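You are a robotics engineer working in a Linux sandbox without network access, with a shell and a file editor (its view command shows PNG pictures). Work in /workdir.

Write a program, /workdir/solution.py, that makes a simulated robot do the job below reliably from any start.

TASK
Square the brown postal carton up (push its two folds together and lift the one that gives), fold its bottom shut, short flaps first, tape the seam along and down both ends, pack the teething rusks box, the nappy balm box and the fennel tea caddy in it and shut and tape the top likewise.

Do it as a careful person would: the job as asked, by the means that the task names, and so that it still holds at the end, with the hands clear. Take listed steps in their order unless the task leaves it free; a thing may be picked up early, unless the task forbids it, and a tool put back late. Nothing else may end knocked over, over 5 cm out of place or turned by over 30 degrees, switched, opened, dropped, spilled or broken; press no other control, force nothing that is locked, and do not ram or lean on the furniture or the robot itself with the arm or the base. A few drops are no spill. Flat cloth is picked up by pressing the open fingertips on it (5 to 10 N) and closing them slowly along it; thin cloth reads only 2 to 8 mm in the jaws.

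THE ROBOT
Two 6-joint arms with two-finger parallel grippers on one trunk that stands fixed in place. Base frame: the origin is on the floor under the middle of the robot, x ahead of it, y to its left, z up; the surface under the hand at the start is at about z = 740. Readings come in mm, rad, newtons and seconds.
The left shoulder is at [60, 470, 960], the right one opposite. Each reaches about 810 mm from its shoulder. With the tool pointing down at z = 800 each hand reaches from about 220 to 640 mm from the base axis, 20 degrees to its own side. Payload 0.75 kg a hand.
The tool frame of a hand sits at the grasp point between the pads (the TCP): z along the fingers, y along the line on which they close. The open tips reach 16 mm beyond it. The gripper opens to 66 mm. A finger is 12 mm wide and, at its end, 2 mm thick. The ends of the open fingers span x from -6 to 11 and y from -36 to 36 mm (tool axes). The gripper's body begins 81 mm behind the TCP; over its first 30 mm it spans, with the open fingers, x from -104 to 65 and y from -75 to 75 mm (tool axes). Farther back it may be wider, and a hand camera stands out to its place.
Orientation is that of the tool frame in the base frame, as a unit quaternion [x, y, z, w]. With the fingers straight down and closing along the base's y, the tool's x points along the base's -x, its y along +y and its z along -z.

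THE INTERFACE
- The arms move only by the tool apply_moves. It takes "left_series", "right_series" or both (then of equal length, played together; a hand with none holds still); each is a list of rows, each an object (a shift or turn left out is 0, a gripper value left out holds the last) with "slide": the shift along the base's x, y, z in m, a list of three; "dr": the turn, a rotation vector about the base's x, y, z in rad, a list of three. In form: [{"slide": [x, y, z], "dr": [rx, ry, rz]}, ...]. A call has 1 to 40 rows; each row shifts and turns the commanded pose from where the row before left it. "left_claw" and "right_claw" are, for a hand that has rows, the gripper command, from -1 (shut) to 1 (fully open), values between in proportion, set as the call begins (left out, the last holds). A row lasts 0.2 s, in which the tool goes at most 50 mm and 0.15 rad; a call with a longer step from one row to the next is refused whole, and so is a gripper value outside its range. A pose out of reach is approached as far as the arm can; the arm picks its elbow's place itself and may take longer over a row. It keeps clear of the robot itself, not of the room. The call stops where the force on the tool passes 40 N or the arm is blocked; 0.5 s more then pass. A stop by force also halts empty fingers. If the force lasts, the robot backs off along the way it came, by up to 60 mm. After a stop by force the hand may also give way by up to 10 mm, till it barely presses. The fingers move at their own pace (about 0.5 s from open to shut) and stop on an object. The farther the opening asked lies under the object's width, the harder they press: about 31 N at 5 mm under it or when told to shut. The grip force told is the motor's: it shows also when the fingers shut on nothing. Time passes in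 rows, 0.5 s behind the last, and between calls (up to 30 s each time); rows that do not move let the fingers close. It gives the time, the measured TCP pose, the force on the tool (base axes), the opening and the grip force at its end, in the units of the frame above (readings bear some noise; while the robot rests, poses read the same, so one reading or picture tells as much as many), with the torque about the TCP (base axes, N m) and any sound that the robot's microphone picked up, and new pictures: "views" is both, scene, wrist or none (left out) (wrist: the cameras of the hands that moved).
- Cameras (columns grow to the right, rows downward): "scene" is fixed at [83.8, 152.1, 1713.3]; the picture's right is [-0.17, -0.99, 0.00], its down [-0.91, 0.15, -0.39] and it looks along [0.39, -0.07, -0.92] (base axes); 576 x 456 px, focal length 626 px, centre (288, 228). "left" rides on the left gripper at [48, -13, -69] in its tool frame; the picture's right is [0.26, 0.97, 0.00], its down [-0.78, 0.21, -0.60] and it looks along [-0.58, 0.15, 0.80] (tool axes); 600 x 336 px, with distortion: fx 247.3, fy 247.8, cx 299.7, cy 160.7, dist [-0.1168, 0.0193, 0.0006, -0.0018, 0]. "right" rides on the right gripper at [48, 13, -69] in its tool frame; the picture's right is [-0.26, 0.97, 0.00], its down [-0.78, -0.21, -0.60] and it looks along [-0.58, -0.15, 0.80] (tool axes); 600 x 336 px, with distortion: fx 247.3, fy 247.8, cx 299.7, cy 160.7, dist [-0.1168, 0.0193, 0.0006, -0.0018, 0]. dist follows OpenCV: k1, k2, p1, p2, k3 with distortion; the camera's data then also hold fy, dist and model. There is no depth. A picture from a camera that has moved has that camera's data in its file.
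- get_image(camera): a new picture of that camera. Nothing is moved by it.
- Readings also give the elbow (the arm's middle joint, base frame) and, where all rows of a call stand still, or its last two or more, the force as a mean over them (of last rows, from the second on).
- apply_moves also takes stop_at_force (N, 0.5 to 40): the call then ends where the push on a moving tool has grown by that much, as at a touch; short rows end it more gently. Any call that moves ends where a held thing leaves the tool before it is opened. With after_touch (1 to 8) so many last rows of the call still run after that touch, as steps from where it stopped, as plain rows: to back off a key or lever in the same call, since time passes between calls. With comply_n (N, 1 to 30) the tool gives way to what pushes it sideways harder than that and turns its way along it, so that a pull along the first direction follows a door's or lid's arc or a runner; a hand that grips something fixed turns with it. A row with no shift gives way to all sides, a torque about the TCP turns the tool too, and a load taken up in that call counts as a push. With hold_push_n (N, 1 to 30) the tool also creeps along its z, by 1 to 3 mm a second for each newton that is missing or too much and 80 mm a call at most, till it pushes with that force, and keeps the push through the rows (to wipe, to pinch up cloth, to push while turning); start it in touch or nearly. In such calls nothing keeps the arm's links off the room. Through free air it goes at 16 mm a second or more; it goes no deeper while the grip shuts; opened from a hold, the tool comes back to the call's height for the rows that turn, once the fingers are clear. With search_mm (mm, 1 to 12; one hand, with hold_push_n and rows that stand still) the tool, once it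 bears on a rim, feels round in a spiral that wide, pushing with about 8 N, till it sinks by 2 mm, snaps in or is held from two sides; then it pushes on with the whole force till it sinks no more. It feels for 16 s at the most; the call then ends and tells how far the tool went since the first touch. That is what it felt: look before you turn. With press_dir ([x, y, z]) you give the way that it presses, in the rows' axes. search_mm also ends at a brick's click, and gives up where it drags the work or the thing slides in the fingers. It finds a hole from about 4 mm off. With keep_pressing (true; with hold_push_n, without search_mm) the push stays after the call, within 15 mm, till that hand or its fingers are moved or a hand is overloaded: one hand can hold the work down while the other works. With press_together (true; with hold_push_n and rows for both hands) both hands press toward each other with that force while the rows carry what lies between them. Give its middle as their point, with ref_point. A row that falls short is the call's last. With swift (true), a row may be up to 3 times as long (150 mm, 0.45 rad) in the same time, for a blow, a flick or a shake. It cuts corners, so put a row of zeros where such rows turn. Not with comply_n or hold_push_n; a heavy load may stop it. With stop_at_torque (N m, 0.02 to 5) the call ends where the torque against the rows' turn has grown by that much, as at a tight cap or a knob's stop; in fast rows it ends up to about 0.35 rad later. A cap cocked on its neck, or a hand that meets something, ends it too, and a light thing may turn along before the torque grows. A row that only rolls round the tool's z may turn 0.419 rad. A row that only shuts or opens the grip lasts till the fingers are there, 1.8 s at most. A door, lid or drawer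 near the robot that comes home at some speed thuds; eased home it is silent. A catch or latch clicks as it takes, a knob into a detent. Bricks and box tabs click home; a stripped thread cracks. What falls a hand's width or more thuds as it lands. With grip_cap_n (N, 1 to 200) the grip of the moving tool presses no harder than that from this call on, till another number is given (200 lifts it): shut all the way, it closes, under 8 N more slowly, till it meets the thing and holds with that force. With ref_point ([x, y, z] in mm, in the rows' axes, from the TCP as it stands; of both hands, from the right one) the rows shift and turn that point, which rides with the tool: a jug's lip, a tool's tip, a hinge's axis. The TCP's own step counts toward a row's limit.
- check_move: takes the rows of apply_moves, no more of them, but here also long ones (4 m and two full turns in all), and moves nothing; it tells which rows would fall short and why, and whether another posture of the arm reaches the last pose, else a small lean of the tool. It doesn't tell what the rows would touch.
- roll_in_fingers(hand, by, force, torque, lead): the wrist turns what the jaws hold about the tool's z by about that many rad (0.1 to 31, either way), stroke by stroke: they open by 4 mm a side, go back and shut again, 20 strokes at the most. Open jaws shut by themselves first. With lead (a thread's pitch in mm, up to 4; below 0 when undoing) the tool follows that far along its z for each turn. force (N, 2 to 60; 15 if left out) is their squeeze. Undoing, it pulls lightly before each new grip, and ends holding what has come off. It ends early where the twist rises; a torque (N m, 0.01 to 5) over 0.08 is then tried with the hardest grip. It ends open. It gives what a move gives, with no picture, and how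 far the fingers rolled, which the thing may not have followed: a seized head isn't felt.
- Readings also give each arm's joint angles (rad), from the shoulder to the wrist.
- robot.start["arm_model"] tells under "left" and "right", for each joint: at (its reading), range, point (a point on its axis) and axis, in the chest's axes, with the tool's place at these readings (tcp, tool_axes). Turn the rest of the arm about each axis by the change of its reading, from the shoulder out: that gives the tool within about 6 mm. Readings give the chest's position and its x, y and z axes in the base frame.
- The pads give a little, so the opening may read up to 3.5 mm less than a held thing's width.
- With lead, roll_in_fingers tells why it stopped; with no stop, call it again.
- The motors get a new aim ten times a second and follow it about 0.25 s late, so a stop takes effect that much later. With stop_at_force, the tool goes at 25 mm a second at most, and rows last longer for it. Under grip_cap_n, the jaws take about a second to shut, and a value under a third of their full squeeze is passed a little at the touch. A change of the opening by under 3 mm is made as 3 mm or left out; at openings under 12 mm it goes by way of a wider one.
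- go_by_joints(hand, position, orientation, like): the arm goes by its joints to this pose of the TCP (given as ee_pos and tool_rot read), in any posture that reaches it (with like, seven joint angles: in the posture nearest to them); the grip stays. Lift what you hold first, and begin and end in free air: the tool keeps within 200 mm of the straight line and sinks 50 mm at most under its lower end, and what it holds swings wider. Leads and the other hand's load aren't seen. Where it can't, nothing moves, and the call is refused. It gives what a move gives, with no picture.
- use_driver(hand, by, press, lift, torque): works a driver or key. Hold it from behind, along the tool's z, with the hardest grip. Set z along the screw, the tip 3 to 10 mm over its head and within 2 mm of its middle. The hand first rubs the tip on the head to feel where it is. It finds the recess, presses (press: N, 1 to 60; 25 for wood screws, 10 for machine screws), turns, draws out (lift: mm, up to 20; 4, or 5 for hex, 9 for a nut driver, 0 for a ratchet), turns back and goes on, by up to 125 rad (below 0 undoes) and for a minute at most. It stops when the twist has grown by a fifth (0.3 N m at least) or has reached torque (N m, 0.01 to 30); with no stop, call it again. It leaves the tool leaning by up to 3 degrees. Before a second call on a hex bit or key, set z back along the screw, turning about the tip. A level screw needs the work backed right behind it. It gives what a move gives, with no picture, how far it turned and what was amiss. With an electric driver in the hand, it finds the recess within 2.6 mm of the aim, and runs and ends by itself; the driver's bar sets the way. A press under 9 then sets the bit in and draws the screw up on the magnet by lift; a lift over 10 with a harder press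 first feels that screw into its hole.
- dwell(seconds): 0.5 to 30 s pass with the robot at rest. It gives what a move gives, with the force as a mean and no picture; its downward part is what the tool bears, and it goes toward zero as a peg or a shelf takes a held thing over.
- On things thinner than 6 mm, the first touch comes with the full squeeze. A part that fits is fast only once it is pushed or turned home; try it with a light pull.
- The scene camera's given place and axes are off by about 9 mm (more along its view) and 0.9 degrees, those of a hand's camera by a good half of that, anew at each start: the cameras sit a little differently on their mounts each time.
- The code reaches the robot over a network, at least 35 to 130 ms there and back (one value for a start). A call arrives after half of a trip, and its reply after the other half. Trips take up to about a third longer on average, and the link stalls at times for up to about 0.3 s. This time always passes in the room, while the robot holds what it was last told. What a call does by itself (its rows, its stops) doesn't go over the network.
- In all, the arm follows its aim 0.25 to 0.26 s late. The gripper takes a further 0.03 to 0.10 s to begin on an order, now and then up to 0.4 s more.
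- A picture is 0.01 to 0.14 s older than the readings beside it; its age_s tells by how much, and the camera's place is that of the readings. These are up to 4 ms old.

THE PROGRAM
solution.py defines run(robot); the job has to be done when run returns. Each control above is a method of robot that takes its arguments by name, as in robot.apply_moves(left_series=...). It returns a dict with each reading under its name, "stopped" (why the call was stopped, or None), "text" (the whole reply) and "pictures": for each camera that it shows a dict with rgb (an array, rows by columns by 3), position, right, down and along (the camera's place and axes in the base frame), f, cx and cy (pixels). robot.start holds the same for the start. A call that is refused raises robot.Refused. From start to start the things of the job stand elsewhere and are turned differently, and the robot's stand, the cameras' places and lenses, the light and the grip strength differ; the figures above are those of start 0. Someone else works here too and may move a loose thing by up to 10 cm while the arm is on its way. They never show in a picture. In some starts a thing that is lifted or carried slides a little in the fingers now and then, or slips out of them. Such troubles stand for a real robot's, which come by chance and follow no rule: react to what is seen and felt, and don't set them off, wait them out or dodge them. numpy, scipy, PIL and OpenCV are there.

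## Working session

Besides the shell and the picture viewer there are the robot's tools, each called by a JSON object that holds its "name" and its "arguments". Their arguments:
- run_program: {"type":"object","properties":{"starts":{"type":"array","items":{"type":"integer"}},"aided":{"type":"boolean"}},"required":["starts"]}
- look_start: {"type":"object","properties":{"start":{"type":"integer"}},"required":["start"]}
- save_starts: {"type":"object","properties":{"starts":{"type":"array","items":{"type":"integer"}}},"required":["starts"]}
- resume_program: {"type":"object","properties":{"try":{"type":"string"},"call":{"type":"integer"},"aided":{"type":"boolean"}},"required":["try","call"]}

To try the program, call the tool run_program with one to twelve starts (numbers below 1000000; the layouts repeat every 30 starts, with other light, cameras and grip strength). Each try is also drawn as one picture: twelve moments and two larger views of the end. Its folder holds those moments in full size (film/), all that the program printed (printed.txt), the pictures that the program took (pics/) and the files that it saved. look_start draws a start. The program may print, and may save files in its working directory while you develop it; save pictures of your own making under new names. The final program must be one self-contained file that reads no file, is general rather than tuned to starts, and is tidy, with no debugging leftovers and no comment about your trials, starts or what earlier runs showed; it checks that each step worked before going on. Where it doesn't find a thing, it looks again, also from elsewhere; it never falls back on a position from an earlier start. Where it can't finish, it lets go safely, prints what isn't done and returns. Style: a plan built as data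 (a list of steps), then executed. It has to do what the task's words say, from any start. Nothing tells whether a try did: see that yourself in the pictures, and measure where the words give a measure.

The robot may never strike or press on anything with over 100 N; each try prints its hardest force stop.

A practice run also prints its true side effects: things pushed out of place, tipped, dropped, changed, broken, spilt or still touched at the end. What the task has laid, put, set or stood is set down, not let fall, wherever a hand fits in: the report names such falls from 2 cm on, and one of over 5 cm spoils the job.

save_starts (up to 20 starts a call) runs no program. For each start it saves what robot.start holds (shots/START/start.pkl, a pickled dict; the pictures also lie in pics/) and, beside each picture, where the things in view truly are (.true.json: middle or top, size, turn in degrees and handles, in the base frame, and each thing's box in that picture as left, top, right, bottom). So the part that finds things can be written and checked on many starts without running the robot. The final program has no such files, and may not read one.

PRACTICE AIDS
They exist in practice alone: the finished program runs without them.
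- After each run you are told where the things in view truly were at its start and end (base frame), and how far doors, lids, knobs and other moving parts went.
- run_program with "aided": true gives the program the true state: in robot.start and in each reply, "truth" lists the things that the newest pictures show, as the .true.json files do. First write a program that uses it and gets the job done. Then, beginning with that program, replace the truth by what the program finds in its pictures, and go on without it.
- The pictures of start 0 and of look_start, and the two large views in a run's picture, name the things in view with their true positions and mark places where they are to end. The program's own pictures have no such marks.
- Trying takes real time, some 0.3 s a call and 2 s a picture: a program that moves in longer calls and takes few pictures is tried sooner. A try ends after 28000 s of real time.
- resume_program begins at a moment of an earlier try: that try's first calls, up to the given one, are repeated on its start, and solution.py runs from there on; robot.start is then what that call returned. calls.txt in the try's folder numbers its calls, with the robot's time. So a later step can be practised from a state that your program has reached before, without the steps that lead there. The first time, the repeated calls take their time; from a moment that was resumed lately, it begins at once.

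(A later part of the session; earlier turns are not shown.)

{"name": "run_program", "arguments": {"starts": [183,184,186,178,179,188,189,190,191,192], "aided": true}}

```text
start 183: the program ran to its end; ended at 1201 s after 626 calls; force stops 0; side effects: none; picture: runs/128_start183/film.png
truly, at the start (base frame, mm): brown postal carton middle [441.0, 16.0, 742.0], turned -91.0 degrees; teething rusks box middle [494.0, 307.0, 779.0], turned -87.0 degrees; brown postal carton inside top [397.0, 17.0, 828.0], turned -91.0 degrees; nappy balm box middle [319.0, 299.0, 761.0], turned -83.0 degrees; fennel tea caddy middle [407.0, 303.0, 780.0], turned -87.0 degrees; brown postal carton back bottom flap middle [345.0, -152.0, 752.0], turned to 0.0 degrees (shut 90.0, open 0.0); brown postal carton front bottom flap middle [348.0, 17.0, 742.0], turned to 0.0 degrees (shut 90.0, open 0.0); brown postal carton back wall middle [439.0, -154.0, 752.0], turned to 178.0 degrees (shut 90.0, open 0.0); brown postal carton left bottom flap middle [352.0, 53.0, 749.0], turned to 0.0 degrees (shut 90.0, open 0.0); brown postal carton left wall middle [442.0, 51.0, 749.0], turned to 2.0 degrees (shut 90.0, open 0.0); brown postal carton back top flap middle [533.0, -155.0, 752.0], turned to 0.0 degrees (shut 90.0, open 0.0); cream goods tray middle [409.0, 303.0, 747.0], turned -87.0 degrees; brown postal carton front top flap middle [535.0, 15.0, 742.0], turned to 0.0 degrees (shut 90.0, open 0.0); brown postal carton left top flap middle [532.0, 50.0, 749.0], turned to 0.0 degrees (shut 90.0, open 0.0); red tape gun middle [459.0, -416.0, 769.0], turned 31.0 degrees
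truly, at the end (base frame, mm): brown postal carton middle [365.0, 15.0, 792.0], turned 12.0 degrees; cream goods tray middle [409.0, 303.0, 747.0], turned -87.0 degrees; red tape gun middle [472.0, -410.0, 769.0], turned 30.0 degrees; brown postal carton back wall middle [406.0, -153.0, 792.0], turned to 92.2 degrees (shut 90.0, open 0.0); brown postal carton back top flap middle [398.0, -111.0, 843.0], turned to 89.9 degrees (shut 90.0, open 0.0); brown postal carton left top flap middle [308.0, -83.0, 839.0], turned to 90.0 degrees (shut 90.0, open 0.0); brown postal carton left wall middle [266.0, -94.0, 792.0], turned to 87.8 degrees (shut 90.0, open 0.0); brown postal carton front top flap middle [374.0, -27.0, 843.0], turned to 90.3 degrees (shut 90.0, open 0.0); brown postal carton right top flap middle [463.0, -55.0, 835.0], turned to 96.1 degrees (shut 90.0, open 0.0); brown postal carton right wall middle [505.0, -45.0, 792.0], turned to 87.8 degrees (shut 90.0, open 0.0)
truly, parts that move: brown postal carton back bottom flap turns from 90 (shut) to 0 (open) degrees: 0 at the start, -30.6 to 90.4 on the way, 90.1 at the end; brown postal carton front bottom flap turns from 90 (shut) to 0 (open) degrees: 0 at the start, -30.4 to 90.4 on the way, 90 at the end; brown postal carton back wall turns from 90 (shut) to 0 (open) degrees: 178 at the start, 48.9 to 178 on the way, 92.2 at the end; brown postal carton left bottom flap turns from 90 (shut) to 0 (open) degrees: 0 at the start, -1.7 to 158.3 on the way, 89.8 at the end; brown postal carton left wall turns from 90 (shut) to 0 (open) degrees: 2 at the start, 2 to 131.1 on the way, 87.8 at the end; brown postal carton back top flap turns from 90 (shut) to 0 (open) degrees: 0 at the start, -50.9 to 90.4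 on the way, 89.9 at the end; brown postal carton front top flap turns from 90 (shut) to 0 (open) degrees: 0 at the start, -48.1 to 90.3 on the way, 90.3 at the end; brown postal carton left top flap turns from 90 (shut) to 0 (open) degrees: 0 at the start, 0 to 91.9 on the way, 90 at the end
The carton is packed and taped.

start 184: the program ran to its end; ended at 1236 s after 631 calls; force stops 0; side effects: none; picture: runs/128_start184/film.png
truly, at the start (base frame, mm): brown postal carton middle [378.0, 7.0, 742.0], turned -82.0 degrees; teething rusks box middle [567.0, 294.0, 779.0], turned -104.0 degrees; brown postal carton inside top [334.0, 1.0, 828.0], turned -82.0 degrees; nappy balm box middle [397.0, 336.0, 761.0], turned -100.0 degrees; fennel tea caddy middle [483.0, 315.0, 780.0], turned -104.0 degrees; brown postal carton front bottom flap middle [285.0, -6.0, 742.0], turned to 0.0 degrees (shut 90.0, open 0.0); brown postal carton back wall middle [403.0, -161.0, 752.0], turned to 178.0 degrees (shut 90.0, open 0.0); brown postal carton back bottom flap middle [310.0, -174.0, 752.0], turned to 0.0 degrees (shut 90.0, open 0.0); brown postal carton left wall middle [373.0, 42.0, 749.0], turned to 2.0 degrees (shut 90.0, open 0.0); brown postal carton left bottom flap middle [284.0, 29.0, 749.0], turned to 0.0 degrees (shut 90.0, open 0.0); brown postal carton front top flap middle [471.0, 21.0, 742.0], turned to 0.0 degrees (shut 90.0, open 0.0); brown postal carton back top flap middle [496.0, -147.0, 752.0], turned to 0.0 degrees (shut 90.0, open 0.0); brown postal carton left top flap middle [462.0, 55.0, 749.0], turned to 0.0 degrees (shut 90.0, open 0.0); cream goods tray middle [485.0, 314.0, 747.0], turned -104.0 degrees
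truly, at the end (base frame, mm): brown postal carton middle [365.0, 11.0, 792.0], turned 12.0 degrees; brown postal carton back wall middle [408.0, -157.0, 792.0], turned to 92.0 degrees (shut 90.0, open 0.0); brown postal carton back top flap middle [398.0, -115.0, 843.0], turned to 89.7 degrees (shut 90.0, open 0.0); cream goods tray middle [485.0, 314.0, 747.0], turned -104.0 degrees; brown postal carton left top flap middle [309.0, -88.0, 839.0], turned to 90.0 degrees (shut 90.0, open 0.0); brown postal carton left wall middle [267.0, -99.0, 792.0], turned to 88.0 degrees (shut 90.0, open 0.0); red tape gun middle [561.0, -422.0, 769.0], turned 0.0 degrees; brown postal carton front top flap middle [374.0, -31.0, 843.0], turned to 90.3 degrees (shut 90.0, open 0.0); brown postal carton right top flap middle [464.0, -58.0, 834.0], turned to 96.2 degrees (shut 90.0, open 0.0); brown postal carton right wall middle [506.0, -47.0, 792.0], turned to 88.0 degrees (shut 90.0, open 0.0)
truly, parts that move: brown postal carton front bottom flap turns from 90 (shut) to 0 (open) degrees: 0 at the start, -32.5 to 90.4 on the way, 90 at the end; brown postal carton back wall turns from 90 (shut) to 0 (open) degrees: 178 at the start, 48.9 to 178 on the way, 92 at the end; brown postal carton back bottom flap turns from 90 (shut) to 0 (open) degrees: 0 at the start, -32.6 to 90.5 on the way, 90.1 at the end; brown postal carton left wall turns from 90 (shut) to 0 (open) degrees: 2 at the start, 2 to 131.1 on the way, 88 at the end; brown postal carton left bottom flap turns from 90 (shut) to 0 (open) degrees: 0 at the start, -1.3 to 156.1 on the way, 89.8 at the end; brown postal carton front top flap turns from 90 (shut) to 0 (open) degrees: 0 at the start, -52.1 to 90.3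 on the way, 90.3 at the end; brown postal carton back top flap turns from 90 (shut) to 0 (open) degrees: 0 at the start, -51.1 to 90.4 on the way, 89.7 at the end; brown postal carton left top flap turns from 90 (shut) to 0 (open) degrees: 0 at the start, -0.9 to 95.9 on the way, 90 at the end
The carton is packed and taped.

start 186: the program ran to its end; ended at 1697 s after 884 calls; force stops 0; side effects: none; picture: runs/128_start186/film.png
truly, at the start (base frame, mm): brown postal carton middle [406.0, -2.0, 742.0], turned -76.0 degrees; teething rusks box middle [555.0, 277.0, 779.0], turned -92.0 degrees; brown postal carton inside top [363.0, -13.0, 828.0], turned -76.0 degrees; nappy balm box middle [380.0, 282.0, 761.0], turned -88.0 degrees; fennel tea caddy middle [468.0, 280.0, 780.0], turned -92.0 degrees; brown postal carton front bottom flap middle [315.0, -25.0, 742.0], turned to 0.0 degrees (shut 90.0, open 0.0); brown postal carton left bottom flap middle [310.0, 10.0, 749.0], turned to 0.0 degrees (shut 90.0, open 0.0); brown postal carton back bottom flap middle [356.0, -190.0, 752.0], turned to 0.0 degrees (shut 90.0, open 0.0); brown postal carton left wall middle [398.0, 32.0, 749.0], turned to 2.0 degrees (shut 90.0, open 0.0); brown postal carton back wall middle [447.0, -167.0, 752.0], turned to 178.0 degrees (shut 90.0, open 0.0); cream goods tray middle [470.0, 280.0, 747.0], turned -92.0 degrees; brown postal carton front top flap middle [497.0, 20.0, 742.0], turned to 0.0 degrees (shut 90.0, open 0.0); brown postal carton left top flap middle [485.0, 53.0, 749.0], turned to 0.0 degrees (shut 90.0, open 0.0); brown postal carton back top flap middle [538.0, -145.0, 752.0], turned to 0.0 degrees (shut 90.0, open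 0.0); red tape gun middle [452.0, -404.0, 769.0], turned -16.0 degrees
truly, at the end (base frame, mm): brown postal carton middle [360.0, 16.0, 792.0], turned 13.0 degrees; red tape gun middle [456.0, -403.0, 769.0], turned -17.0 degrees; brown postal carton back wall middle [400.0, -153.0, 792.0], turned to 90.8 degrees (shut 90.0, open 0.0); cream goods tray middle [470.0, 280.0, 747.0], turned -92.0 degrees; brown postal carton back top flap middle [391.0, -111.0, 843.0], turned to 89.9 degrees (shut 90.0, open 0.0); brown postal carton left top flap middle [303.0, -86.0, 839.0], turned to 90.0 degrees (shut 90.0, open 0.0); brown postal carton left wall middle [261.0, -96.0, 792.0], turned to 89.2 degrees (shut 90.0, open 0.0); brown postal carton front top flap middle [369.0, -26.0, 843.0], turned to 90.3 degrees (shut 90.0, open 0.0); brown postal carton right top flap middle [457.0, -51.0, 835.0], turned to 95.9 degrees (shut 90.0, open 0.0); brown postal carton right wall middle [499.0, -42.0, 792.0], turned to 89.2 degrees (shut 90.0, open 0.0)
truly, parts that move: brown postal carton front bottom flap turns from 90 (shut) to 0 (open) degrees: 0 at the start, -31.9 to 90.7 on the way, 90.1 at the end; brown postal carton left bottom flap turns from 90 (shut) to 0 (open) degrees: 0 at the start, 0 to 157.6 on the way, 89.8 at the end; brown postal carton back bottom flap turns from 90 (shut) to 0 (open) degrees: 0 at the start, -33.3 to 90.7 on the way, 90 at the end; brown postal carton left wall turns from 90 (shut) to 0 (open) degrees: 2 at the start, 2 to 131.3 on the way, 89.2 at the end; brown postal carton back wall turns from 90 (shut) to 0 (open) degrees: 178 at the start, 48.7 to 178 on the way, 90.8 at the end; brown postal carton front top flap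 turns from 90 (shut) to 0 (open) degrees: 0 at the start, -50.6 to 90.3 on the way, 90.3 at the end; brown postal carton left top flap turns from 90 (shut) to 0 (open) degrees: 0 at the start, 0 to 94.1 on the way, 90 at the end; brown postal carton back top flap turns from 90 (shut) to 0 (open) degrees: 0 at the start, -51.5 to 90.4 on the way, 89.9 at the end
Trying to tape the bottom: stopped in row 7 (right hand): the arm was blocked; the commanded pose is now the measured one.
Trying to tape the bottom: the tape doesn't take on the near end.
The carton is packed and taped.

start 178: the program ran to its end; ended at 1243 s after 614 calls; force stops 0; side effects: none; picture: runs/128_start178/film.png
truly, at the start (base frame, mm): brown postal carton middle [410.0, 45.0, 742.0], turned -90.0 degrees; teething rusks box middle [520.0, 290.0, 779.0], turned -90.0 degrees; brown postal carton inside top [365.0, 45.0, 828.0], turned -90.0 degrees; nappy balm box middle [345.0, 290.0, 761.0], turned -86.0 degrees; fennel tea caddy middle [433.0, 290.0, 780.0], turned -90.0 degrees; brown postal carton back bottom flap middle [316.0, -125.0, 752.0], turned to 0.0 degrees (shut 90.0, open 0.0); cream goods tray middle [435.0, 290.0, 747.0], turned -90.0 degrees; brown postal carton front bottom flap middle [316.0, 45.0, 742.0], turned to 0.0 degrees (shut 90.0, open 0.0); brown postal carton left bottom flap middle [320.0, 80.0, 749.0], turned to 0.0 degrees (shut 90.0, open 0.0); brown postal carton back wall middle [410.0, -125.0, 752.0], turned to 178.0 degrees (shut 90.0, open 0.0); brown postal carton left wall middle [410.0, 80.0, 749.0], turned to 2.0 degrees (shut 90.0, open 0.0); brown postal carton back top flap middle [504.0, -125.0, 752.0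], turned to 0.0 degrees (shut 90.0, open 0.0); brown postal carton front top flap middle [504.0, 45.0, 742.0], turned to 0.0 degrees (shut 90.0, open 0.0); brown postal carton left top flap middle [500.0, 80.0, 749.0], turned to 0.0 degrees (shut 90.0, open 0.0)
truly, at the end (base frame, mm): brown postal carton middle [363.0, 16.0, 792.0], turned 12.0 degrees; red tape gun middle [445.0, -384.0, 769.0], turned 10.0 degrees; cream goods tray middle [435.0, 290.0, 747.0], turned -90.0 degrees; brown postal carton back wall middle [405.0, -152.0, 792.0], turned to 92.3 degrees (shut 90.0, open 0.0); brown postal carton back top flap middle [396.0, -110.0, 843.0], turned to 89.9 degrees (shut 90.0, open 0.0); brown postal carton left top flap middle [307.0, -83.0, 839.0], turned to 90.0 degrees (shut 90.0, open 0.0); brown postal carton left wall middle [265.0, -93.0, 792.0], turned to 87.7 degrees (shut 90.0, open 0.0); brown postal carton front top flap middle [372.0, -26.0, 843.0], turned to 90.3 degrees (shut 90.0, open 0.0); brown postal carton right top flap middle [462.0, -53.0, 834.0], turned to 96.8 degrees (shut 90.0, open 0.0); brown postal carton right wall middle [503.0, -43.0, 792.0], turned to 87.7 degrees (shut 90.0, open 0.0)
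truly, parts that move: brown postal carton back bottom flap turns from 90 (shut) to 0 (open) degrees: 0 at the start, -32.8 to 90.5 on the way, 90.1 at the end; brown postal carton front bottom flap turns from 90 (shut) to 0 (open) degrees: 0 at the start, -32.2 to 90.4 on the way, 90.1 at the end; brown postal carton left bottom flap turns from 90 (shut) to 0 (open) degrees: 0 at the start, -1.7 to 156.8 on the way, 89.8 at the end; brown postal carton back wall turns from 90 (shut) to 0 (open) degrees: 178 at the start, 48.6 to 178 on the way, 92.3 at the end; brown postal carton left wall turns from 90 (shut) to 0 (open) degrees: 2 at the start, 2 to 131.4 on the way, 87.7 at the end; brown postal carton back top flap turns from 90 (shut) to 0 (open) degrees: 0 at the start, -51.2 to 90.4 on the way, 89.9 at the end; brown postal carton front top flap turns from 90 (shut) to 0 (open) degrees: 0 at the start, -50.2 to 90.3 on the way, 90.3 at the end; brown postal carton left top flap turns from 90 (shut) to 0 (open) degrees: 0 at the start, 0 to 92.3 on the way, 90 at the end
The carton is packed and taped.

start 179: the program ran to its end; ended at 1221 s after 620 calls; force stops 0; side effects: none; picture: runs/128_start179/film.png
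truly, at the start (base frame, mm): brown postal carton middle [410.0, 45.0, 742.0], turned -90.0 degrees; teething rusks box middle [520.0, 290.0, 779.0], turned -90.0 degrees; brown postal carton inside top [365.0, 45.0, 828.0], turned -90.0 degrees; nappy balm box middle [345.0, 290.0, 761.0], turned -86.0 degrees; fennel tea caddy middle [433.0, 290.0, 780.0], turned -90.0 degrees; brown postal carton front bottom flap middle [316.0, 45.0, 742.0], turned to 0.0 degrees (shut 90.0, open 0.0); brown postal carton back bottom flap middle [316.0, -125.0, 752.0], turned to 0.0 degrees (shut 90.0, open 0.0); brown postal carton left bottom flap middle [320.0, 80.0, 749.0], turned to 0.0 degrees (shut 90.0, open 0.0); brown postal carton back wall middle [410.0, -125.0, 752.0], turned to 178.0 degrees (shut 90.0, open 0.0); brown postal carton left wall middle [410.0, 80.0, 749.0], turned to 2.0 degrees (shut 90.0, open 0.0); cream goods tray middle [435.0, 290.0, 747.0], turned -90.0 degrees; brown postal carton front top flap middle [504.0, 45.0, 742.0], turned to 0.0 degrees (shut 90.0, open 0.0); brown postal carton left top flap middle [500.0, 80.0, 749.0], turned to 0.0 degrees (shut 90.0, open 0.0); brown postal carton back top flap middle [504.0, -125.0, 752.0], turned to 0.0 degrees (shut 90.0, open 0.0); red tape gun middle [435.0, -385.0, 769.0], turned 10.0 degrees
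truly, at the end (base frame, mm): brown postal carton middle [365.0, 14.0, 792.0], turned 13.0 degrees; red tape gun middle [448.0, -383.0, 769.0], turned 9.0 degrees; cream goods tray middle [435.0, 290.0, 747.0], turned -90.0 degrees; brown postal carton back wall middle [409.0, -154.0, 792.0], turned to 92.2 degrees (shut 90.0, open 0.0); brown postal carton back top flap middle [400.0, -111.0, 843.0], turned to 89.9 degrees (shut 90.0, open 0.0); brown postal carton left top flap middle [310.0, -85.0, 839.0], turned to 90.0 degrees (shut 90.0, open 0.0); brown postal carton left wall middle [268.0, -96.0, 792.0], turned to 87.8 degrees (shut 90.0, open 0.0); brown postal carton front top flap middle [374.0, -28.0, 843.0], turned to 90.3 degrees (shut 90.0, open 0.0); brown postal carton right top flap middle [464.0, -54.0, 835.0], turned to 95.3 degrees (shut 90.0, open 0.0); brown postal carton right wall middle [506.0, -43.0, 792.0], turned to 87.8 degrees (shut 90.0, open 0.0)
truly, parts that move: brown postal carton front bottom flap turns from 90 (shut) to 0 (open) degrees: 0 at the start, -33.1 to 90.4 on the way, 90 at the end; brown postal carton back bottom flap turns from 90 (shut) to 0 (open) degrees: 0 at the start, -32.7 to 90.5 on the way, 90.1 at the end; brown postal carton left bottom flap turns from 90 (shut) to 0 (open) degrees: 0 at the start, -1.6 to 155.3 on the way, 89.8 at the end; brown postal carton back wall turns from 90 (shut) to 0 (open) degrees: 178 at the start, 48.8 to 178 on the way, 92.2 at the end; brown postal carton left wall turns from 90 (shut) to 0 (open) degrees: 2 at the start, 2 to 131.2 on the way, 87.8 at the end; brown postal carton front top flap turns from 90 (shut) to 0 (open) degrees: 0 at the start, -51.8 to 90.3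 on the way, 90.3 at the end; brown postal carton left top flap turns from 90 (shut) to 0 (open) degrees: 0 at the start, 0 to 94.5 on the way, 90 at the end; brown postal carton back top flap turns from 90 (shut) to 0 (open) degrees: 0 at the start, -50.8 to 90.4 on the way, 89.9 at the end
The carton is packed and taped.

start 188: the program ran to its end; ended at 1228 s after 605 calls; force stops 0; side effects: none; picture: runs/128_start188/film.png
truly, at the start (base frame, mm): brown postal carton middle [434.0, 19.0, 742.0], turned -74.0 degrees; teething rusks box middle [552.0, 276.0, 779.0], turned -96.0 degrees; brown postal carton inside top [391.0, 6.0, 828.0], turned -74.0 degrees; nappy balm box middle [378.0, 293.0, 761.0], turned -92.0 degrees; fennel tea caddy middle [465.0, 284.0, 780.0], turned -96.0 degrees; cream goods tray middle [467.0, 284.0, 747.0], turned -96.0 degrees; brown postal carton left bottom flap middle [338.0, 27.0, 749.0], turned to 0.0 degrees (shut 90.0, open 0.0); brown postal carton front bottom flap middle [344.0, -8.0, 742.0], turned to 0.0 degrees (shut 90.0, open 0.0); brown postal carton left top flap middle [510.0, 78.0, 749.0], turned to 0.0 degrees (shut 90.0, open 0.0); brown postal carton back bottom flap middle [392.0, -171.0, 752.0], turned to 0.0 degrees (shut 90.0, open 0.0); brown postal carton left wall middle [424.0, 52.0, 749.0], turned to 2.0 degrees (shut 90.0, open 0.0); brown postal carton front top flap middle [524.0, 45.0, 742.0], turned to 0.0 degrees (shut 90.0, open 0.0); brown postal carton back wall middle [482.0, -144.0, 752.0], turned to 178.0 degrees (shut 90.0, open 0.0); brown postal carton back top flap middle [572.0, -118.0, 752.0], turned to 0.0 degrees (shut 90.0, open 0.0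)
truly, at the end (base frame, mm): brown postal carton middle [363.0, 16.0, 792.0], turned 13.0 degrees; red tape gun middle [410.0, -383.0, 769.0], turned 32.0 degrees; cream goods tray middle [467.0, 284.0, 747.0], turned -96.0 degrees; brown postal carton back wall middle [408.0, -152.0, 792.0], turned to 92.0 degrees (shut 90.0, open 0.0); brown postal carton back top flap middle [398.0, -110.0, 843.0], turned to 89.9 degrees (shut 90.0, open 0.0); brown postal carton left top flap middle [308.0, -85.0, 839.0], turned to 90.0 degrees (shut 90.0, open 0.0); brown postal carton left wall middle [267.0, -96.0, 792.0], turned to 88.0 degrees (shut 90.0, open 0.0); brown postal carton front top flap middle [372.0, -26.0, 843.0], turned to 90.3 degrees (shut 90.0, open 0.0); brown postal carton right top flap middle [462.0, -51.0, 835.0], turned to 95.2 degrees (shut 90.0, open 0.0); brown postal carton right wall middle [504.0, -40.0, 792.0], turned to 88.0 degrees (shut 90.0, open 0.0)
truly, parts that move: brown postal carton left bottom flap turns from 90 (shut) to 0 (open) degrees: 0 at the start, 0 to 158.7 on the way, 89.8 at the end; brown postal carton front bottom flap turns from 90 (shut) to 0 (open) degrees: 0 at the start, -32.6 to 90.5 on the way, 90 at the end; brown postal carton left top flap turns from 90 (shut) to 0 (open) degrees: 0 at the start, -1.5 to 96.4 on the way, 90 at the end; brown postal carton back bottom flap turns from 90 (shut) to 0 (open) degrees: 0 at the start, -33.9 to 90.4 on the way, 90.1 at the end; brown postal carton left wall turns from 90 (shut) to 0 (open) degrees: 2 at the start, 2 to 135 on the way, 88 at the end; brown postal carton front top flap turns from 90 (shut) to 0 (open) degrees: 0 at the start, -54.9 to 90.3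 on the way, 90.3 at the end; brown postal carton back wall turns from 90 (shut) to 0 (open) degrees: 178 at the start, 45 to 178 on the way, 92 at the end; brown postal carton back top flap turns from 90 (shut) to 0 (open) degrees: 0 at the start, -51 to 90.4 on the way, 89.9 at the end
The carton is packed and taped.

start 189: the program ran to its end; ended at 1172 s after 591 calls; force stops 0; side effects: none; picture: runs/128_start189/film.png
truly, at the start (base frame, mm): brown postal carton middle [406.0, 2.0, 742.0], turned -69.0 degrees; teething rusks box middle [574.0, 266.0, 779.0], turned -96.0 degrees; brown postal carton inside top [364.0, -14.0, 828.0], turned -69.0 degrees; nappy balm box middle [400.0, 284.0, 761.0], turned -92.0 degrees; fennel tea caddy middle [488.0, 275.0, 780.0], turned -96.0 degrees; brown postal carton front bottom flap middle [318.0, -31.0, 742.0], turned to 0.0 degrees (shut 90.0, open 0.0); brown postal carton left bottom flap middle [309.0, 3.0, 749.0], turned to 0.0 degrees (shut 90.0, open 0.0); brown postal carton back bottom flap middle [378.0, -190.0, 752.0], turned to 0.0 degrees (shut 90.0, open 0.0); brown postal carton left wall middle [393.0, 35.0, 749.0], turned to 2.0 degrees (shut 90.0, open 0.0); brown postal carton back wall middle [466.0, -157.0, 752.0], turned to 178.0 degrees (shut 90.0, open 0.0); brown postal carton front top flap middle [493.0, 36.0, 742.0], turned to 0.0 degrees (shut 90.0, open 0.0); brown postal carton left top flap middle [477.0, 67.0, 749.0], turned to 0.0 degrees (shut 90.0, open 0.0); brown postal carton back top flap middle [554.0, -123.0, 752.0], turned to 0.0 degrees (shut 90.0, open 0.0); cream goods tray middle [490.0, 275.0, 747.0], turned -96.0 degrees
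truly, at the end (base frame, mm): brown postal carton middle [358.0, 19.0, 792.0], turned 13.0 degrees; brown postal carton back wall middle [403.0, -148.0, 792.0], turned to 92.2 degrees (shut 90.0, open 0.0); brown postal carton back top flap middle [393.0, -106.0, 843.0], turned to 89.9 degrees (shut 90.0, open 0.0); cream goods tray middle [490.0, 275.0, 747.0], turned -96.0 degrees; brown postal carton left top flap middle [303.0, -81.0, 839.0], turned to 90.0 degrees (shut 90.0, open 0.0); brown postal carton left wall middle [262.0, -93.0, 792.0], turned to 87.8 degrees (shut 90.0, open 0.0); red tape gun middle [562.0, -390.0, 769.0], turned 22.0 degrees; brown postal carton front top flap middle [367.0, -23.0, 843.0], turned to 90.3 degrees (shut 90.0, open 0.0); brown postal carton right top flap middle [457.0, -48.0, 836.0], turned to 94.3 degrees (shut 90.0, open 0.0)
truly, parts that move: brown postal carton front bottom flap turns from 90 (shut) to 0 (open) degrees: 0 at the start, -32.1 to 90.5 on the way, 90.1 at the end; brown postal carton left bottom flap turns from 90 (shut) to 0 (open) degrees: 0 at the start, -0.3 to 159 on the way, 89.8 at the end; brown postal carton back bottom flap turns from 90 (shut) to 0 (open) degrees: 0 at the start, -32.2 to 90.4 on the way, 90 at the end; brown postal carton left wall turns from 90 (shut) to 0 (open) degrees: 2 at the start, 2 to 130.6 on the way, 87.8 at the end; brown postal carton back wall turns from 90 (shut) to 0 (open) degrees: 178 at the start, 49.4 to 178 on the way, 92.2 at the end; brown postal carton front top flap turns from 90 (shut) to 0 (open) degrees: 0 at the start, -51.6 to 90.3 on the way, 90.3 at the end; brown postal carton left top flap turns from 90 (shut) to 0 (open) degrees: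 0 at the start, -0.9 to 94.2 on the way, 90 at the end; brown postal carton back top flap turns from 90 (shut) to 0 (open) degrees: 0 at the start, -52.1 to 90.3 on the way, 89.9 at the end
The carton is packed and taped.

start 190: the program ran to its end; ended at 1169 s after 589 calls; force stops 0; side effects: none; picture: runs/128_start190/film.png
truly, at the start (base frame, mm): brown postal carton middle [418.0, 31.0, 742.0], turned -75.0 degrees; teething rusks box middle [473.0, 301.0, 779.0], turned -91.0 degrees; brown postal carton inside top [375.0, 19.0, 828.0], turned -75.0 degrees; nappy balm box middle [298.0, 303.0, 761.0], turned -87.0 degrees; fennel tea caddy middle [386.0, 302.0, 780.0], turned -91.0 degrees; brown postal carton front bottom flap middle [328.0, 6.0, 742.0], turned to 0.0 degrees (shut 90.0, open 0.0); brown postal carton left bottom flap middle [322.0, 41.0, 749.0], turned to 0.0 degrees (shut 90.0, open 0.0); brown postal carton left wall middle [409.0, 64.0, 749.0], turned to 2.0 degrees (shut 90.0, open 0.0); brown postal carton back bottom flap middle [372.0, -158.0, 752.0], turned to 0.0 degrees (shut 90.0, open 0.0); brown postal carton back wall middle [463.0, -133.0, 752.0], turned to 178.0 degrees (shut 90.0, open 0.0); cream goods tray middle [388.0, 302.0, 747.0], turned -91.0 degrees; brown postal carton left top flap middle [496.0, 88.0, 749.0], turned to 0.0 degrees (shut 90.0, open 0.0); brown postal carton front top flap middle [509.0, 55.0, 742.0], turned to 0.0 degrees (shut 90.0, open 0.0); brown postal carton back top flap middle [553.0, -109.0, 752.0], turned to 0.0 degrees (shut 90.0, open 0.0); red tape gun middle [455.0, -378.0, 769.0], turned -7.0 degrees
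truly, at the end (base frame, mm): brown postal carton middle [363.0, 14.0, 792.0], turned 13.0 degrees; cream goods tray middle [388.0, 302.0, 747.0], turned -91.0 degrees; red tape gun middle [462.0, -379.0, 769.0], turned -7.0 degrees; brown postal carton back wall middle [409.0, -154.0, 792.0], turned to 92.1 degrees (shut 90.0, open 0.0); brown postal carton back top flap middle [399.0, -111.0, 843.0], turned to 89.9 degrees (shut 90.0, open 0.0); brown postal carton left top flap middle [309.0, -86.0, 839.0], turned to 90.0 degrees (shut 90.0, open 0.0); brown postal carton left wall middle [267.0, -98.0, 792.0], turned to 87.9 degrees (shut 90.0, open 0.0); brown postal carton front top flap middle [373.0, -28.0, 843.0], turned to 90.3 degrees (shut 90.0, open 0.0); brown postal carton right top flap middle [463.0, -53.0, 835.0], turned to 95.7 degrees (shut 90.0, open 0.0); brown postal carton right wall middle [505.0, -42.0, 792.0], turned to 87.9 degrees (shut 90.0, open 0.0)
truly, parts that move: brown postal carton front bottom flap turns from 90 (shut) to 0 (open) degrees: 0 at the start, -32.2 to 90.5 on the way, 90 at the end; brown postal carton left bottom flap turns from 90 (shut) to 0 (open) degrees: 0 at the start, 0 to 157.9 on the way, 89.8 at the end; brown postal carton left wall turns from 90 (shut) to 0 (open) degrees: 2 at the start, 2 to 135 on the way, 87.9 at the end; brown postal carton back bottom flap turns from 90 (shut) to 0 (open) degrees: 0 at the start, -33.6 to 90.4 on the way, 90.1 at the end; brown postal carton back wall turns from 90 (shut) to 0 (open) degrees: 178 at the start, 45 to 178 on the way, 92.1 at the end; brown postal carton left top flap turns from 90 (shut) to 0 (open) degrees: 0 at the start, -1.4 to 94.1 on the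 way, 90 at the end; brown postal carton front top flap turns from 90 (shut) to 0 (open) degrees: 0 at the start, -48.6 to 90.3 on the way, 90.3 at the end; brown postal carton back top flap turns from 90 (shut) to 0 (open) degrees: 0 at the start, -51.6 to 90.4 on the way, 89.9 at the end
The carton is packed and taped.

start 191: the program ran to its end; ended at 1209 s after 591 calls; force stops 0; side effects: none; picture: runs/128_start191/film.png
truly, at the start (base frame, mm): teething rusks box middle [513.0, 284.0, 779.0], turned -95.0 degrees; brown postal carton inside top [407.0, 29.0, 828.0], turned -108.0 degrees; nappy balm box middle [339.0, 300.0, 761.0], turned -91.0 degrees; fennel tea caddy middle [426.0, 292.0, 780.0], turned -95.0 degrees; brown postal carton front bottom flap middle [361.0, 44.0, 742.0], turned to 0.0 degrees (shut 90.0, open 0.0); brown postal carton left bottom flap middle [375.0, 76.0, 749.0], turned to 0.0 degrees (shut 90.0, open 0.0); brown postal carton back bottom flap middle [308.0, -118.0, 752.0], turned to 0.0 degrees (shut 90.0, open 0.0); brown postal carton left wall middle [461.0, 48.0, 749.0], turned to 2.0 degrees (shut 90.0, open 0.0); brown postal carton back wall middle [397.0, -147.0, 752.0], turned to 178.0 degrees (shut 90.0, open 0.0); brown postal carton front top flap middle [539.0, -15.0, 742.0], turned to 0.0 degrees (shut 90.0, open 0.0); brown postal carton left top flap middle [546.0, 20.0, 749.0], turned to 0.0 degrees (shut 90.0, open 0.0); brown postal carton back top flap middle [486.0, -176.0, 752.0], turned to 0.0 degrees (shut 90.0, open 0.0); cream goods tray middle [428.0, 292.0, 747.0], turned -95.0 degrees
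truly, at the end (base frame, mm): brown postal carton middle [363.0, 12.0, 792.0], turned 13.0 degrees; red tape gun middle [426.0, -434.0, 769.0], turned -13.0 degrees; cream goods tray middle [428.0, 292.0, 747.0], turned -95.0 degrees; brown postal carton back top flap middle [398.0, -114.0, 843.0], turned to 89.9 degrees (shut 90.0, open 0.0); brown postal carton back wall middle [407.0, -156.0, 792.0], turned to 91.9 degrees (shut 90.0, open 0.0); brown postal carton left top flap middle [308.0, -89.0, 839.0], turned to 90.0 degrees (shut 90.0, open 0.0); brown postal carton left wall middle [267.0, -100.0, 792.0], turned to 88.1 degrees (shut 90.0, open 0.0); brown postal carton front top flap middle [373.0, -30.0, 843.0], turned to 90.3 degrees (shut 90.0, open 0.0); brown postal carton right top flap middle [462.0, -56.0, 836.0], turned to 93.6 degrees (shut 90.0, open 0.0); brown postal carton right wall middle [504.0, -45.0, 792.0], turned to 88.1 degrees (shut 90.0, open 0.0)
truly, parts that move: brown postal carton front bottom flap turns from 90 (shut) to 0 (open) degrees: 0 at the start, -32.6 to 90.4 on the way, 90 at the end; brown postal carton left bottom flap turns from 90 (shut) to 0 (open) degrees: 0 at the start, 0 to 157.5 on the way, 89.8 at the end; brown postal carton back bottom flap turns from 90 (shut) to 0 (open) degrees: 0 at the start, -32.3 to 90.4 on the way, 90 at the end; brown postal carton left wall turns from 90 (shut) to 0 (open) degrees: 2 at the start, 2 to 134.9 on the way, 88.1 at the end; brown postal carton back wall turns from 90 (shut) to 0 (open) degrees: 178 at the start, 45.1 to 178 on the way, 91.9 at the end; brown postal carton front top flap turns from 90 (shut) to 0 (open) degrees: 0 at the start, -55.7 to 90.3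 on the way, 90.3 at the end; brown postal carton left top flap turns from 90 (shut) to 0 (open) degrees: 0 at the start, 0 to 95.4 on the way, 90 at the end; brown postal carton back top flap turns from 90 (shut) to 0 (open) degrees: 0 at the start, -52.4 to 90.4 on the way, 89.9 at the end
The carton is packed and taped.

start 192: the program ran to its end; ended at 1190 s after 594 calls; force stops 0; side effects: none; picture: runs/128_start192/film.png
truly, at the start (base frame, mm): brown postal carton middle [459.0, 12.0, 742.0], turned -97.0 degrees; teething rusks box middle [496.0, 339.0, 779.0], turned -68.0 degrees; brown postal carton inside top [415.0, 18.0, 828.0], turned -97.0 degrees; nappy balm box middle [334.0, 275.0, 761.0], turned -64.0 degrees; fennel tea caddy middle [416.0, 307.0, 780.0], turned -68.0 degrees; brown postal carton front bottom flap middle [366.0, 23.0, 742.0], turned to 0.0 degrees (shut 90.0, open 0.0); brown postal carton left bottom flap middle [374.0, 58.0, 749.0], turned to 0.0 degrees (shut 90.0, open 0.0); brown postal carton back bottom flap middle [346.0, -145.0, 752.0], turned to 0.0 degrees (shut 90.0, open 0.0); brown postal carton left wall middle [463.0, 47.0, 749.0], turned to 2.0 degrees (shut 90.0, open 0.0); brown postal carton back wall middle [439.0, -156.0, 752.0], turned to 178.0 degrees (shut 90.0, open 0.0); cream goods tray middle [417.0, 308.0, 747.0], turned -68.0 degrees; brown postal carton front top flap middle [552.0, 1.0, 742.0], turned to 0.0 degrees (shut 90.0, open 0.0); brown postal carton left top flap middle [553.0, 36.0, 749.0], turned to 0.0 degrees (shut 90.0, open 0.0); brown postal carton back top flap middle [532.0, -168.0, 752.0], turned to 0.0 degrees (shut 90.0, open 0.0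); red tape gun middle [396.0, -389.0, 769.0], turned 12.0 degrees; postal carton leaflet middle [742.0, 74.0, 873.0], turned -85.0 degrees
truly, at the end (base frame, mm): brown postal carton middle [355.0, 16.0, 792.0], turned 12.0 degrees; red tape gun middle [407.0, -385.0, 769.0], turned 12.0 degrees; cream goods tray middle [417.0, 308.0, 747.0], turned -68.0 degrees; brown postal carton back wall middle [398.0, -152.0, 792.0], turned to 92.2 degrees (shut 90.0, open 0.0); brown postal carton back top flap middle [389.0, -110.0, 843.0], turned to 89.8 degrees (shut 90.0, open 0.0); brown postal carton left top flap middle [299.0, -84.0, 839.0], turned to 90.0 degrees (shut 90.0, open 0.0); brown postal carton left wall middle [258.0, -94.0, 792.0], turned to 87.8 degrees (shut 90.0, open 0.0); brown postal carton front top flap middle [364.0, -26.0, 843.0], turned to 90.3 degrees (shut 90.0, open 0.0); brown postal carton right top flap middle [454.0, -52.0, 836.0], turned to 94.8 degrees (shut 90.0, open 0.0); brown postal carton right wall middle [496.0, -42.0, 792.0], turned to 87.8 degrees (shut 90.0, open 0.0)
truly, parts that move: brown postal carton front bottom flap turns from 90 (shut) to 0 (open) degrees: 0 at the start, -32.5 to 90.4 on the way, 90 at the end; brown postal carton left bottom flap turns from 90 (shut) to 0 (open) degrees: 0 at the start, -1.2 to 157.9 on the way, 89.8 at the end; brown postal carton back bottom flap turns from 90 (shut) to 0 (open) degrees: 0 at the start, -31.8 to 90.4 on the way, 90.1 at the end; brown postal carton left wall turns from 90 (shut) to 0 (open) degrees: 2 at the start, 2 to 134.3 on the way, 87.8 at the end; brown postal carton back wall turns from 90 (shut) to 0 (open) degrees: 178 at the start, 45.7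 to 178 on the way, 92.2 at the end; brown postal carton front top flap turns from 90 (shut) to 0 (open) degrees: 0 at the start, -50.1 to 90.3 on the way, 90.3 at the end; brown postal carton left top flap turns from 90 (shut) to 0 (open) degrees: 0 at the start, -0.2 to 91 on the way, 90 at the end; brown postal carton back top flap turns from 90 (shut) to 0 (open) degrees: 0 at the start, -51.3 to 90.3 on the way, 89.8 at the end
The carton is packed and taped.
```

```bash
cd /workdir; sed -n '/===== 9 /,$p' runs/128_start186/log.txt | grep -v " carton " | cut -c1-130 | head -75; echo; grep -A16 "===== 9 " runs/128_start183/log.txt | cut -c1-130
```

```text
===== 9 tape_seam call 151 t339
154 tape gun [452 -404 -16] err [3.5 -0.9 0. ]
157 tape gun [452 -404 -16] err [2.8 -1.6 -0.1]
159 tape gun [452 -404 -16] err [1. -1.4 -0. ]
161 tape gun [452 -404 -16] err [0.4 -1.8 -0.1]
168 T [160 50 56] (0, 0) > [174 -57 41] p56 e [20 -59 28] M0.3 w22 D511
172 T [160 40 56] > [143 63 15] p60 e [26 -61 29] M0.2 w22 D513
176 T [158 -44 58] > [155 50 -64] p61 e [24 -59 28] M-0.3 w22 D496
180 T [150 -46 58] > [156 48 -66] p58 e [32 -60 37] M-0.7 w22 D485
184 T [135 -46 77] (-3, 0) > [147 41 -92] p72 e [0 -2 3] M-1.5 w27 D541
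188 T [135 -46 78] (-4, 0) > [143 24 -104] p76 e [-4 -1 -1] M-1.6 w27 D545
192 T [135 -46 79] (-5, 0) > [139 16 -106] p79 e [-13 -3 0] M-1.4 w27 D535
196 T [135 -46 80] (-6, 0) > [134 10 -109] p81 e [-13 -7 0] M-1.6 w28 D525
200 T [135 -46 81] (-7, 0) > [134 -1 -113] p81 e [-14 -3 0] M-1.9 w29 D514
201 STOP stopped in row 3 (right hand): the arm was blocked; the commanded pose is now the measured
202 STOP stopped in row 7 (right hand): the arm was blocked; the commanded pose is now the measured
TROUBLE stopped in row 7 (right hand): the arm was blocked; the commanded pose is now the measured one
217 tape gun [481 -418 -15] err [5. 2.7 0. ] roll 0 0 (0, 769.0, 769.0)
221 tape gun [481 -418 -15] err [5.5 3.1 0.1]
224 tape gun [481 -418 -15] err [3.9 0.9 -0.1]
226 tape gun [481 -418 -15] err [2.1 0.7 0. ]
228 tape gun [481 -418 -15] err [0.8 0.8 0. ]
236 tape gun [450 -404 -16] err [3. 1.7 0.1] roll 0 0 (0, 769.0, 769.0)
===== 7 fold_bottom_long_flaps call 254 t505
===== 8 hold_shut call 261 t550
===== 9 tape_seam call 272 t580
275 tape gun [450 -404 -16] err [4.9 0.6 -0.2]
278 tape gun [450 -404 -16] err [5.1 -0.6 -0.4]
280 tape gun [450 -404 -16] err [2.9 -0.5 -0.3]
282 tape gun [450 -404 -16] err [3.2 -1.3 -0.5]
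289 T [160 50 56] (0, 0) > [159 -117 52] p56 e [-1 -1 3] M0.3 w22 D434
293 T [160 40 56] > [161 3 38] p56 e [0 -4 3] M0.1 w22 D461
297 T [158 -44 58] > [159 3 -47] p59 e [2 -3 5] M0.2 w22 D435
301 T [150 -46 58] > [147 3 -49] p59 e [1 -2 5] M0.1 w22 D425
305 T [135 -46 77] (-3, 0) > [135 1 -51] p78 e [-1 0 2] M-0.8 w22 D486 rip
309 T [135 -28 77] (-5.5, 0) > [135 2 -34] p77 e [0 -2 2] M-0.9 w24 D492 rip
313 T [135 -6 75] (-5.5, 0) > [136 3 -8] p75 e [-2 -1 3] M-0.7 w24 D492 rip
317 T [132 20 66] > [135 2 13] p67 e [-1 1 6] M0.3 w22 D462
321 T [108 20 66] > [112 1 13] p67 e [1 -1 5] M0.2 w22 D443
325 T [102 11 66] (-1.5, -8) > [106 3 10] p64 e [1 -2 3] M-0.8 w23 D439 rip
329 T [78 11 66] (-1.5, -8) > [83 -1 10] p64 e [0 -2 2] M-0.6 w23 D420 rip
336 T [48 11 66] (-1.5, -8) > [54 0 10] p64 e [0 -2 4] M-0.6 w23 D396 rip, rip
340 T [18 11 66] (-1.5, -8) > [22 0 10] p64 e [1 0 3] M-0.7 w23 D375 rip
344 T [-12 11 66] (-1.5, -8) > [-7 1 10] p64 e [0 0 4] M-0.6 w23 D355 rip, rip
348 T [-42 11 66] (-1.5, -8) > [-35 0 10] p64 e [0 0 3] M-0.6 w23 D335 rip
352 T [-72 11 66] (-1.5, -8) > [-63 -1 10] p63 e [-1 2 3] M-0.7 w23 D317 rip, rip
356 T [-102 11 66] (-1.5, -8) > [-93 -1 10] p63 e [-2 -1 3] M-0.6 w23 D300 rip
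360 T [-117 11 66] (-1.5, -8) > [-113 -1 10] p64 e [0 1 4] M-0.6 w23 D293 rip
!! joints right [113 -99 1094] [80 -29 144 173 16 -40] [82 -29 144 178 16 -45]
365 T [-143 8 28] > [-128 -3 15] p43 e [-2 2 6] M-0.3 w22 D241
!! joints right [60 -100 1050] [81 -29 144 176 18 -45] [101 -21 151 215 39 -89]
369 T [-142 -11 28] > [-128 -1 6] p42 e [-3 2 6] M-0.3 w22 D233
!! joints right [39 -99 1004] [82 -28 146 176 21 -46] [108 -10 154 215 54 -89]
373 T [-142 -11 28] > [-129 2 4] p41 e [-2 1 7] M0.2 w22 D229
!! joints right [21 -100 970] [82 -27 147 176 23 -47] [113 1 154 218 66 -89]
377 T [-135 -11 28] (6, 0) > [-129 4 4] p39 e [-2 2 8] M0.0 w22 D224
!! joints right [12 -101 938] [83 -26 148 176 26 -49] [116 12 154 219 76 -92]
381 T [-135 -11 28] (7.5, 0) > [-136 -5 -16] p44 e [0 2 7] M0.2 w22 D220
!! joints right [12 -102 938] [82 -26 149 176 25 -46] [117 12 154 220 76 -93]
385 T [-135 -11 28] (9.0, 0) > [-137 -4 -16] p44 e [3 4 6] M0.6 w22 D222
!! joints right [12 -100 938] [82 -26 148 176 24 -47] [117 13 153 220 76 -94]
389 T [-135 -11 28] (10.5, 0) > [-136 -4 -19] p45 e [1 2 6] M0.8 w22 D222
TROUBLE the tape doesn't take on the near end
!! joints right [11 -100 938] [82 -26 148 176 25 -46] [117 13 153 220 76 -95]
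!! joints right [58 -296 1115] [78 -44 154 142 17 -3] [214 -70 154 98 -133 44]
393 STOP stopped in row 15 (right hand): the arm was blocked; the commanded pose is now the measure
393 HEARD snap
405 tape gun [446 -396 -13] err [3.8 -2.1 0.4] roll 0 0 (0, 769.0, 769.0)
===== 7 fold_bottom_long_flaps call 423 t808
===== 8 hold_shut call 430 t849
===== 9 tape_seam call 441 t879
444 tape gun [446 -396 -13] err [6.7 -0.3 0.1]
447 tape gun [446 -396 -13] err [6.3 -2. -0.2]
449 tape gun [446 -396 -13] err [3.4 -1.8 -0. ]
451 tape gun [446 -396 -13] err [2.9 -2. 0.1]

===== 9 tape_seam call 149 t336
152 tape gun [459 -416 31] err [0.8 1.6 -0.1]
155 tape gun [459 -416 31] err [-0.7 1.8 0.2]
157 tape gun [459 -416 31] err [-1.2 1.6 0.3]
159 tape gun [459 -416 31] err [-0.9 1.4 0.3]
166 T [160 50 56] (0, 0) > [162 -91 54] p56 e [-1 -3 3] M0.2 w22 D509
170 T [160 40 56] > [161 13 38] p56 e [-1 -4 3] M0.3 w22 D516
174 T [158 -44 58] > [159 2 -49] p58 e [0 -2 3] M0.2 w22 D491
178 T [150 -46 58] > [150 3 -48] p58 e [1 -3 2] M0.3 w22 D485
182 T [135 -46 77] (-3, 0) > [135 -1 -50] p77 e [1 0 2] M-0.6 w23 D548
186 T [135 -46 78] (-4, 0) > [134 0 -50] p78 e [1 -2 2] M-0.7 w23 D556
190 T [135 -46 79] (-5, 0) > [134 0 -50] p78 e [2 -1 2] M-0.7 w24 D562 rip
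194 T [135 -28 79] (-5.8, 0) > [136 2 -33] p77 e [1 -3 2] M-0.7 w25 D571 rip
198 T [135 -6 77] (-5.8, 0) > [137 2 -12] p75 e [0 -3 2] M-0.5 w25 D569
202 T [135 -6 77] (-7.3, 0) > [136 3 -10] p74 e [0 -4 1] M-0.9 w26 D567 rip
206 T [132 20 66] > [136 3 13] p66 e [-2 -3 1] M0.3 w22 D523
210 T [108 20 66] > [110 2 13] p66 e [0 -3 5] M0.2 w22 D503
```

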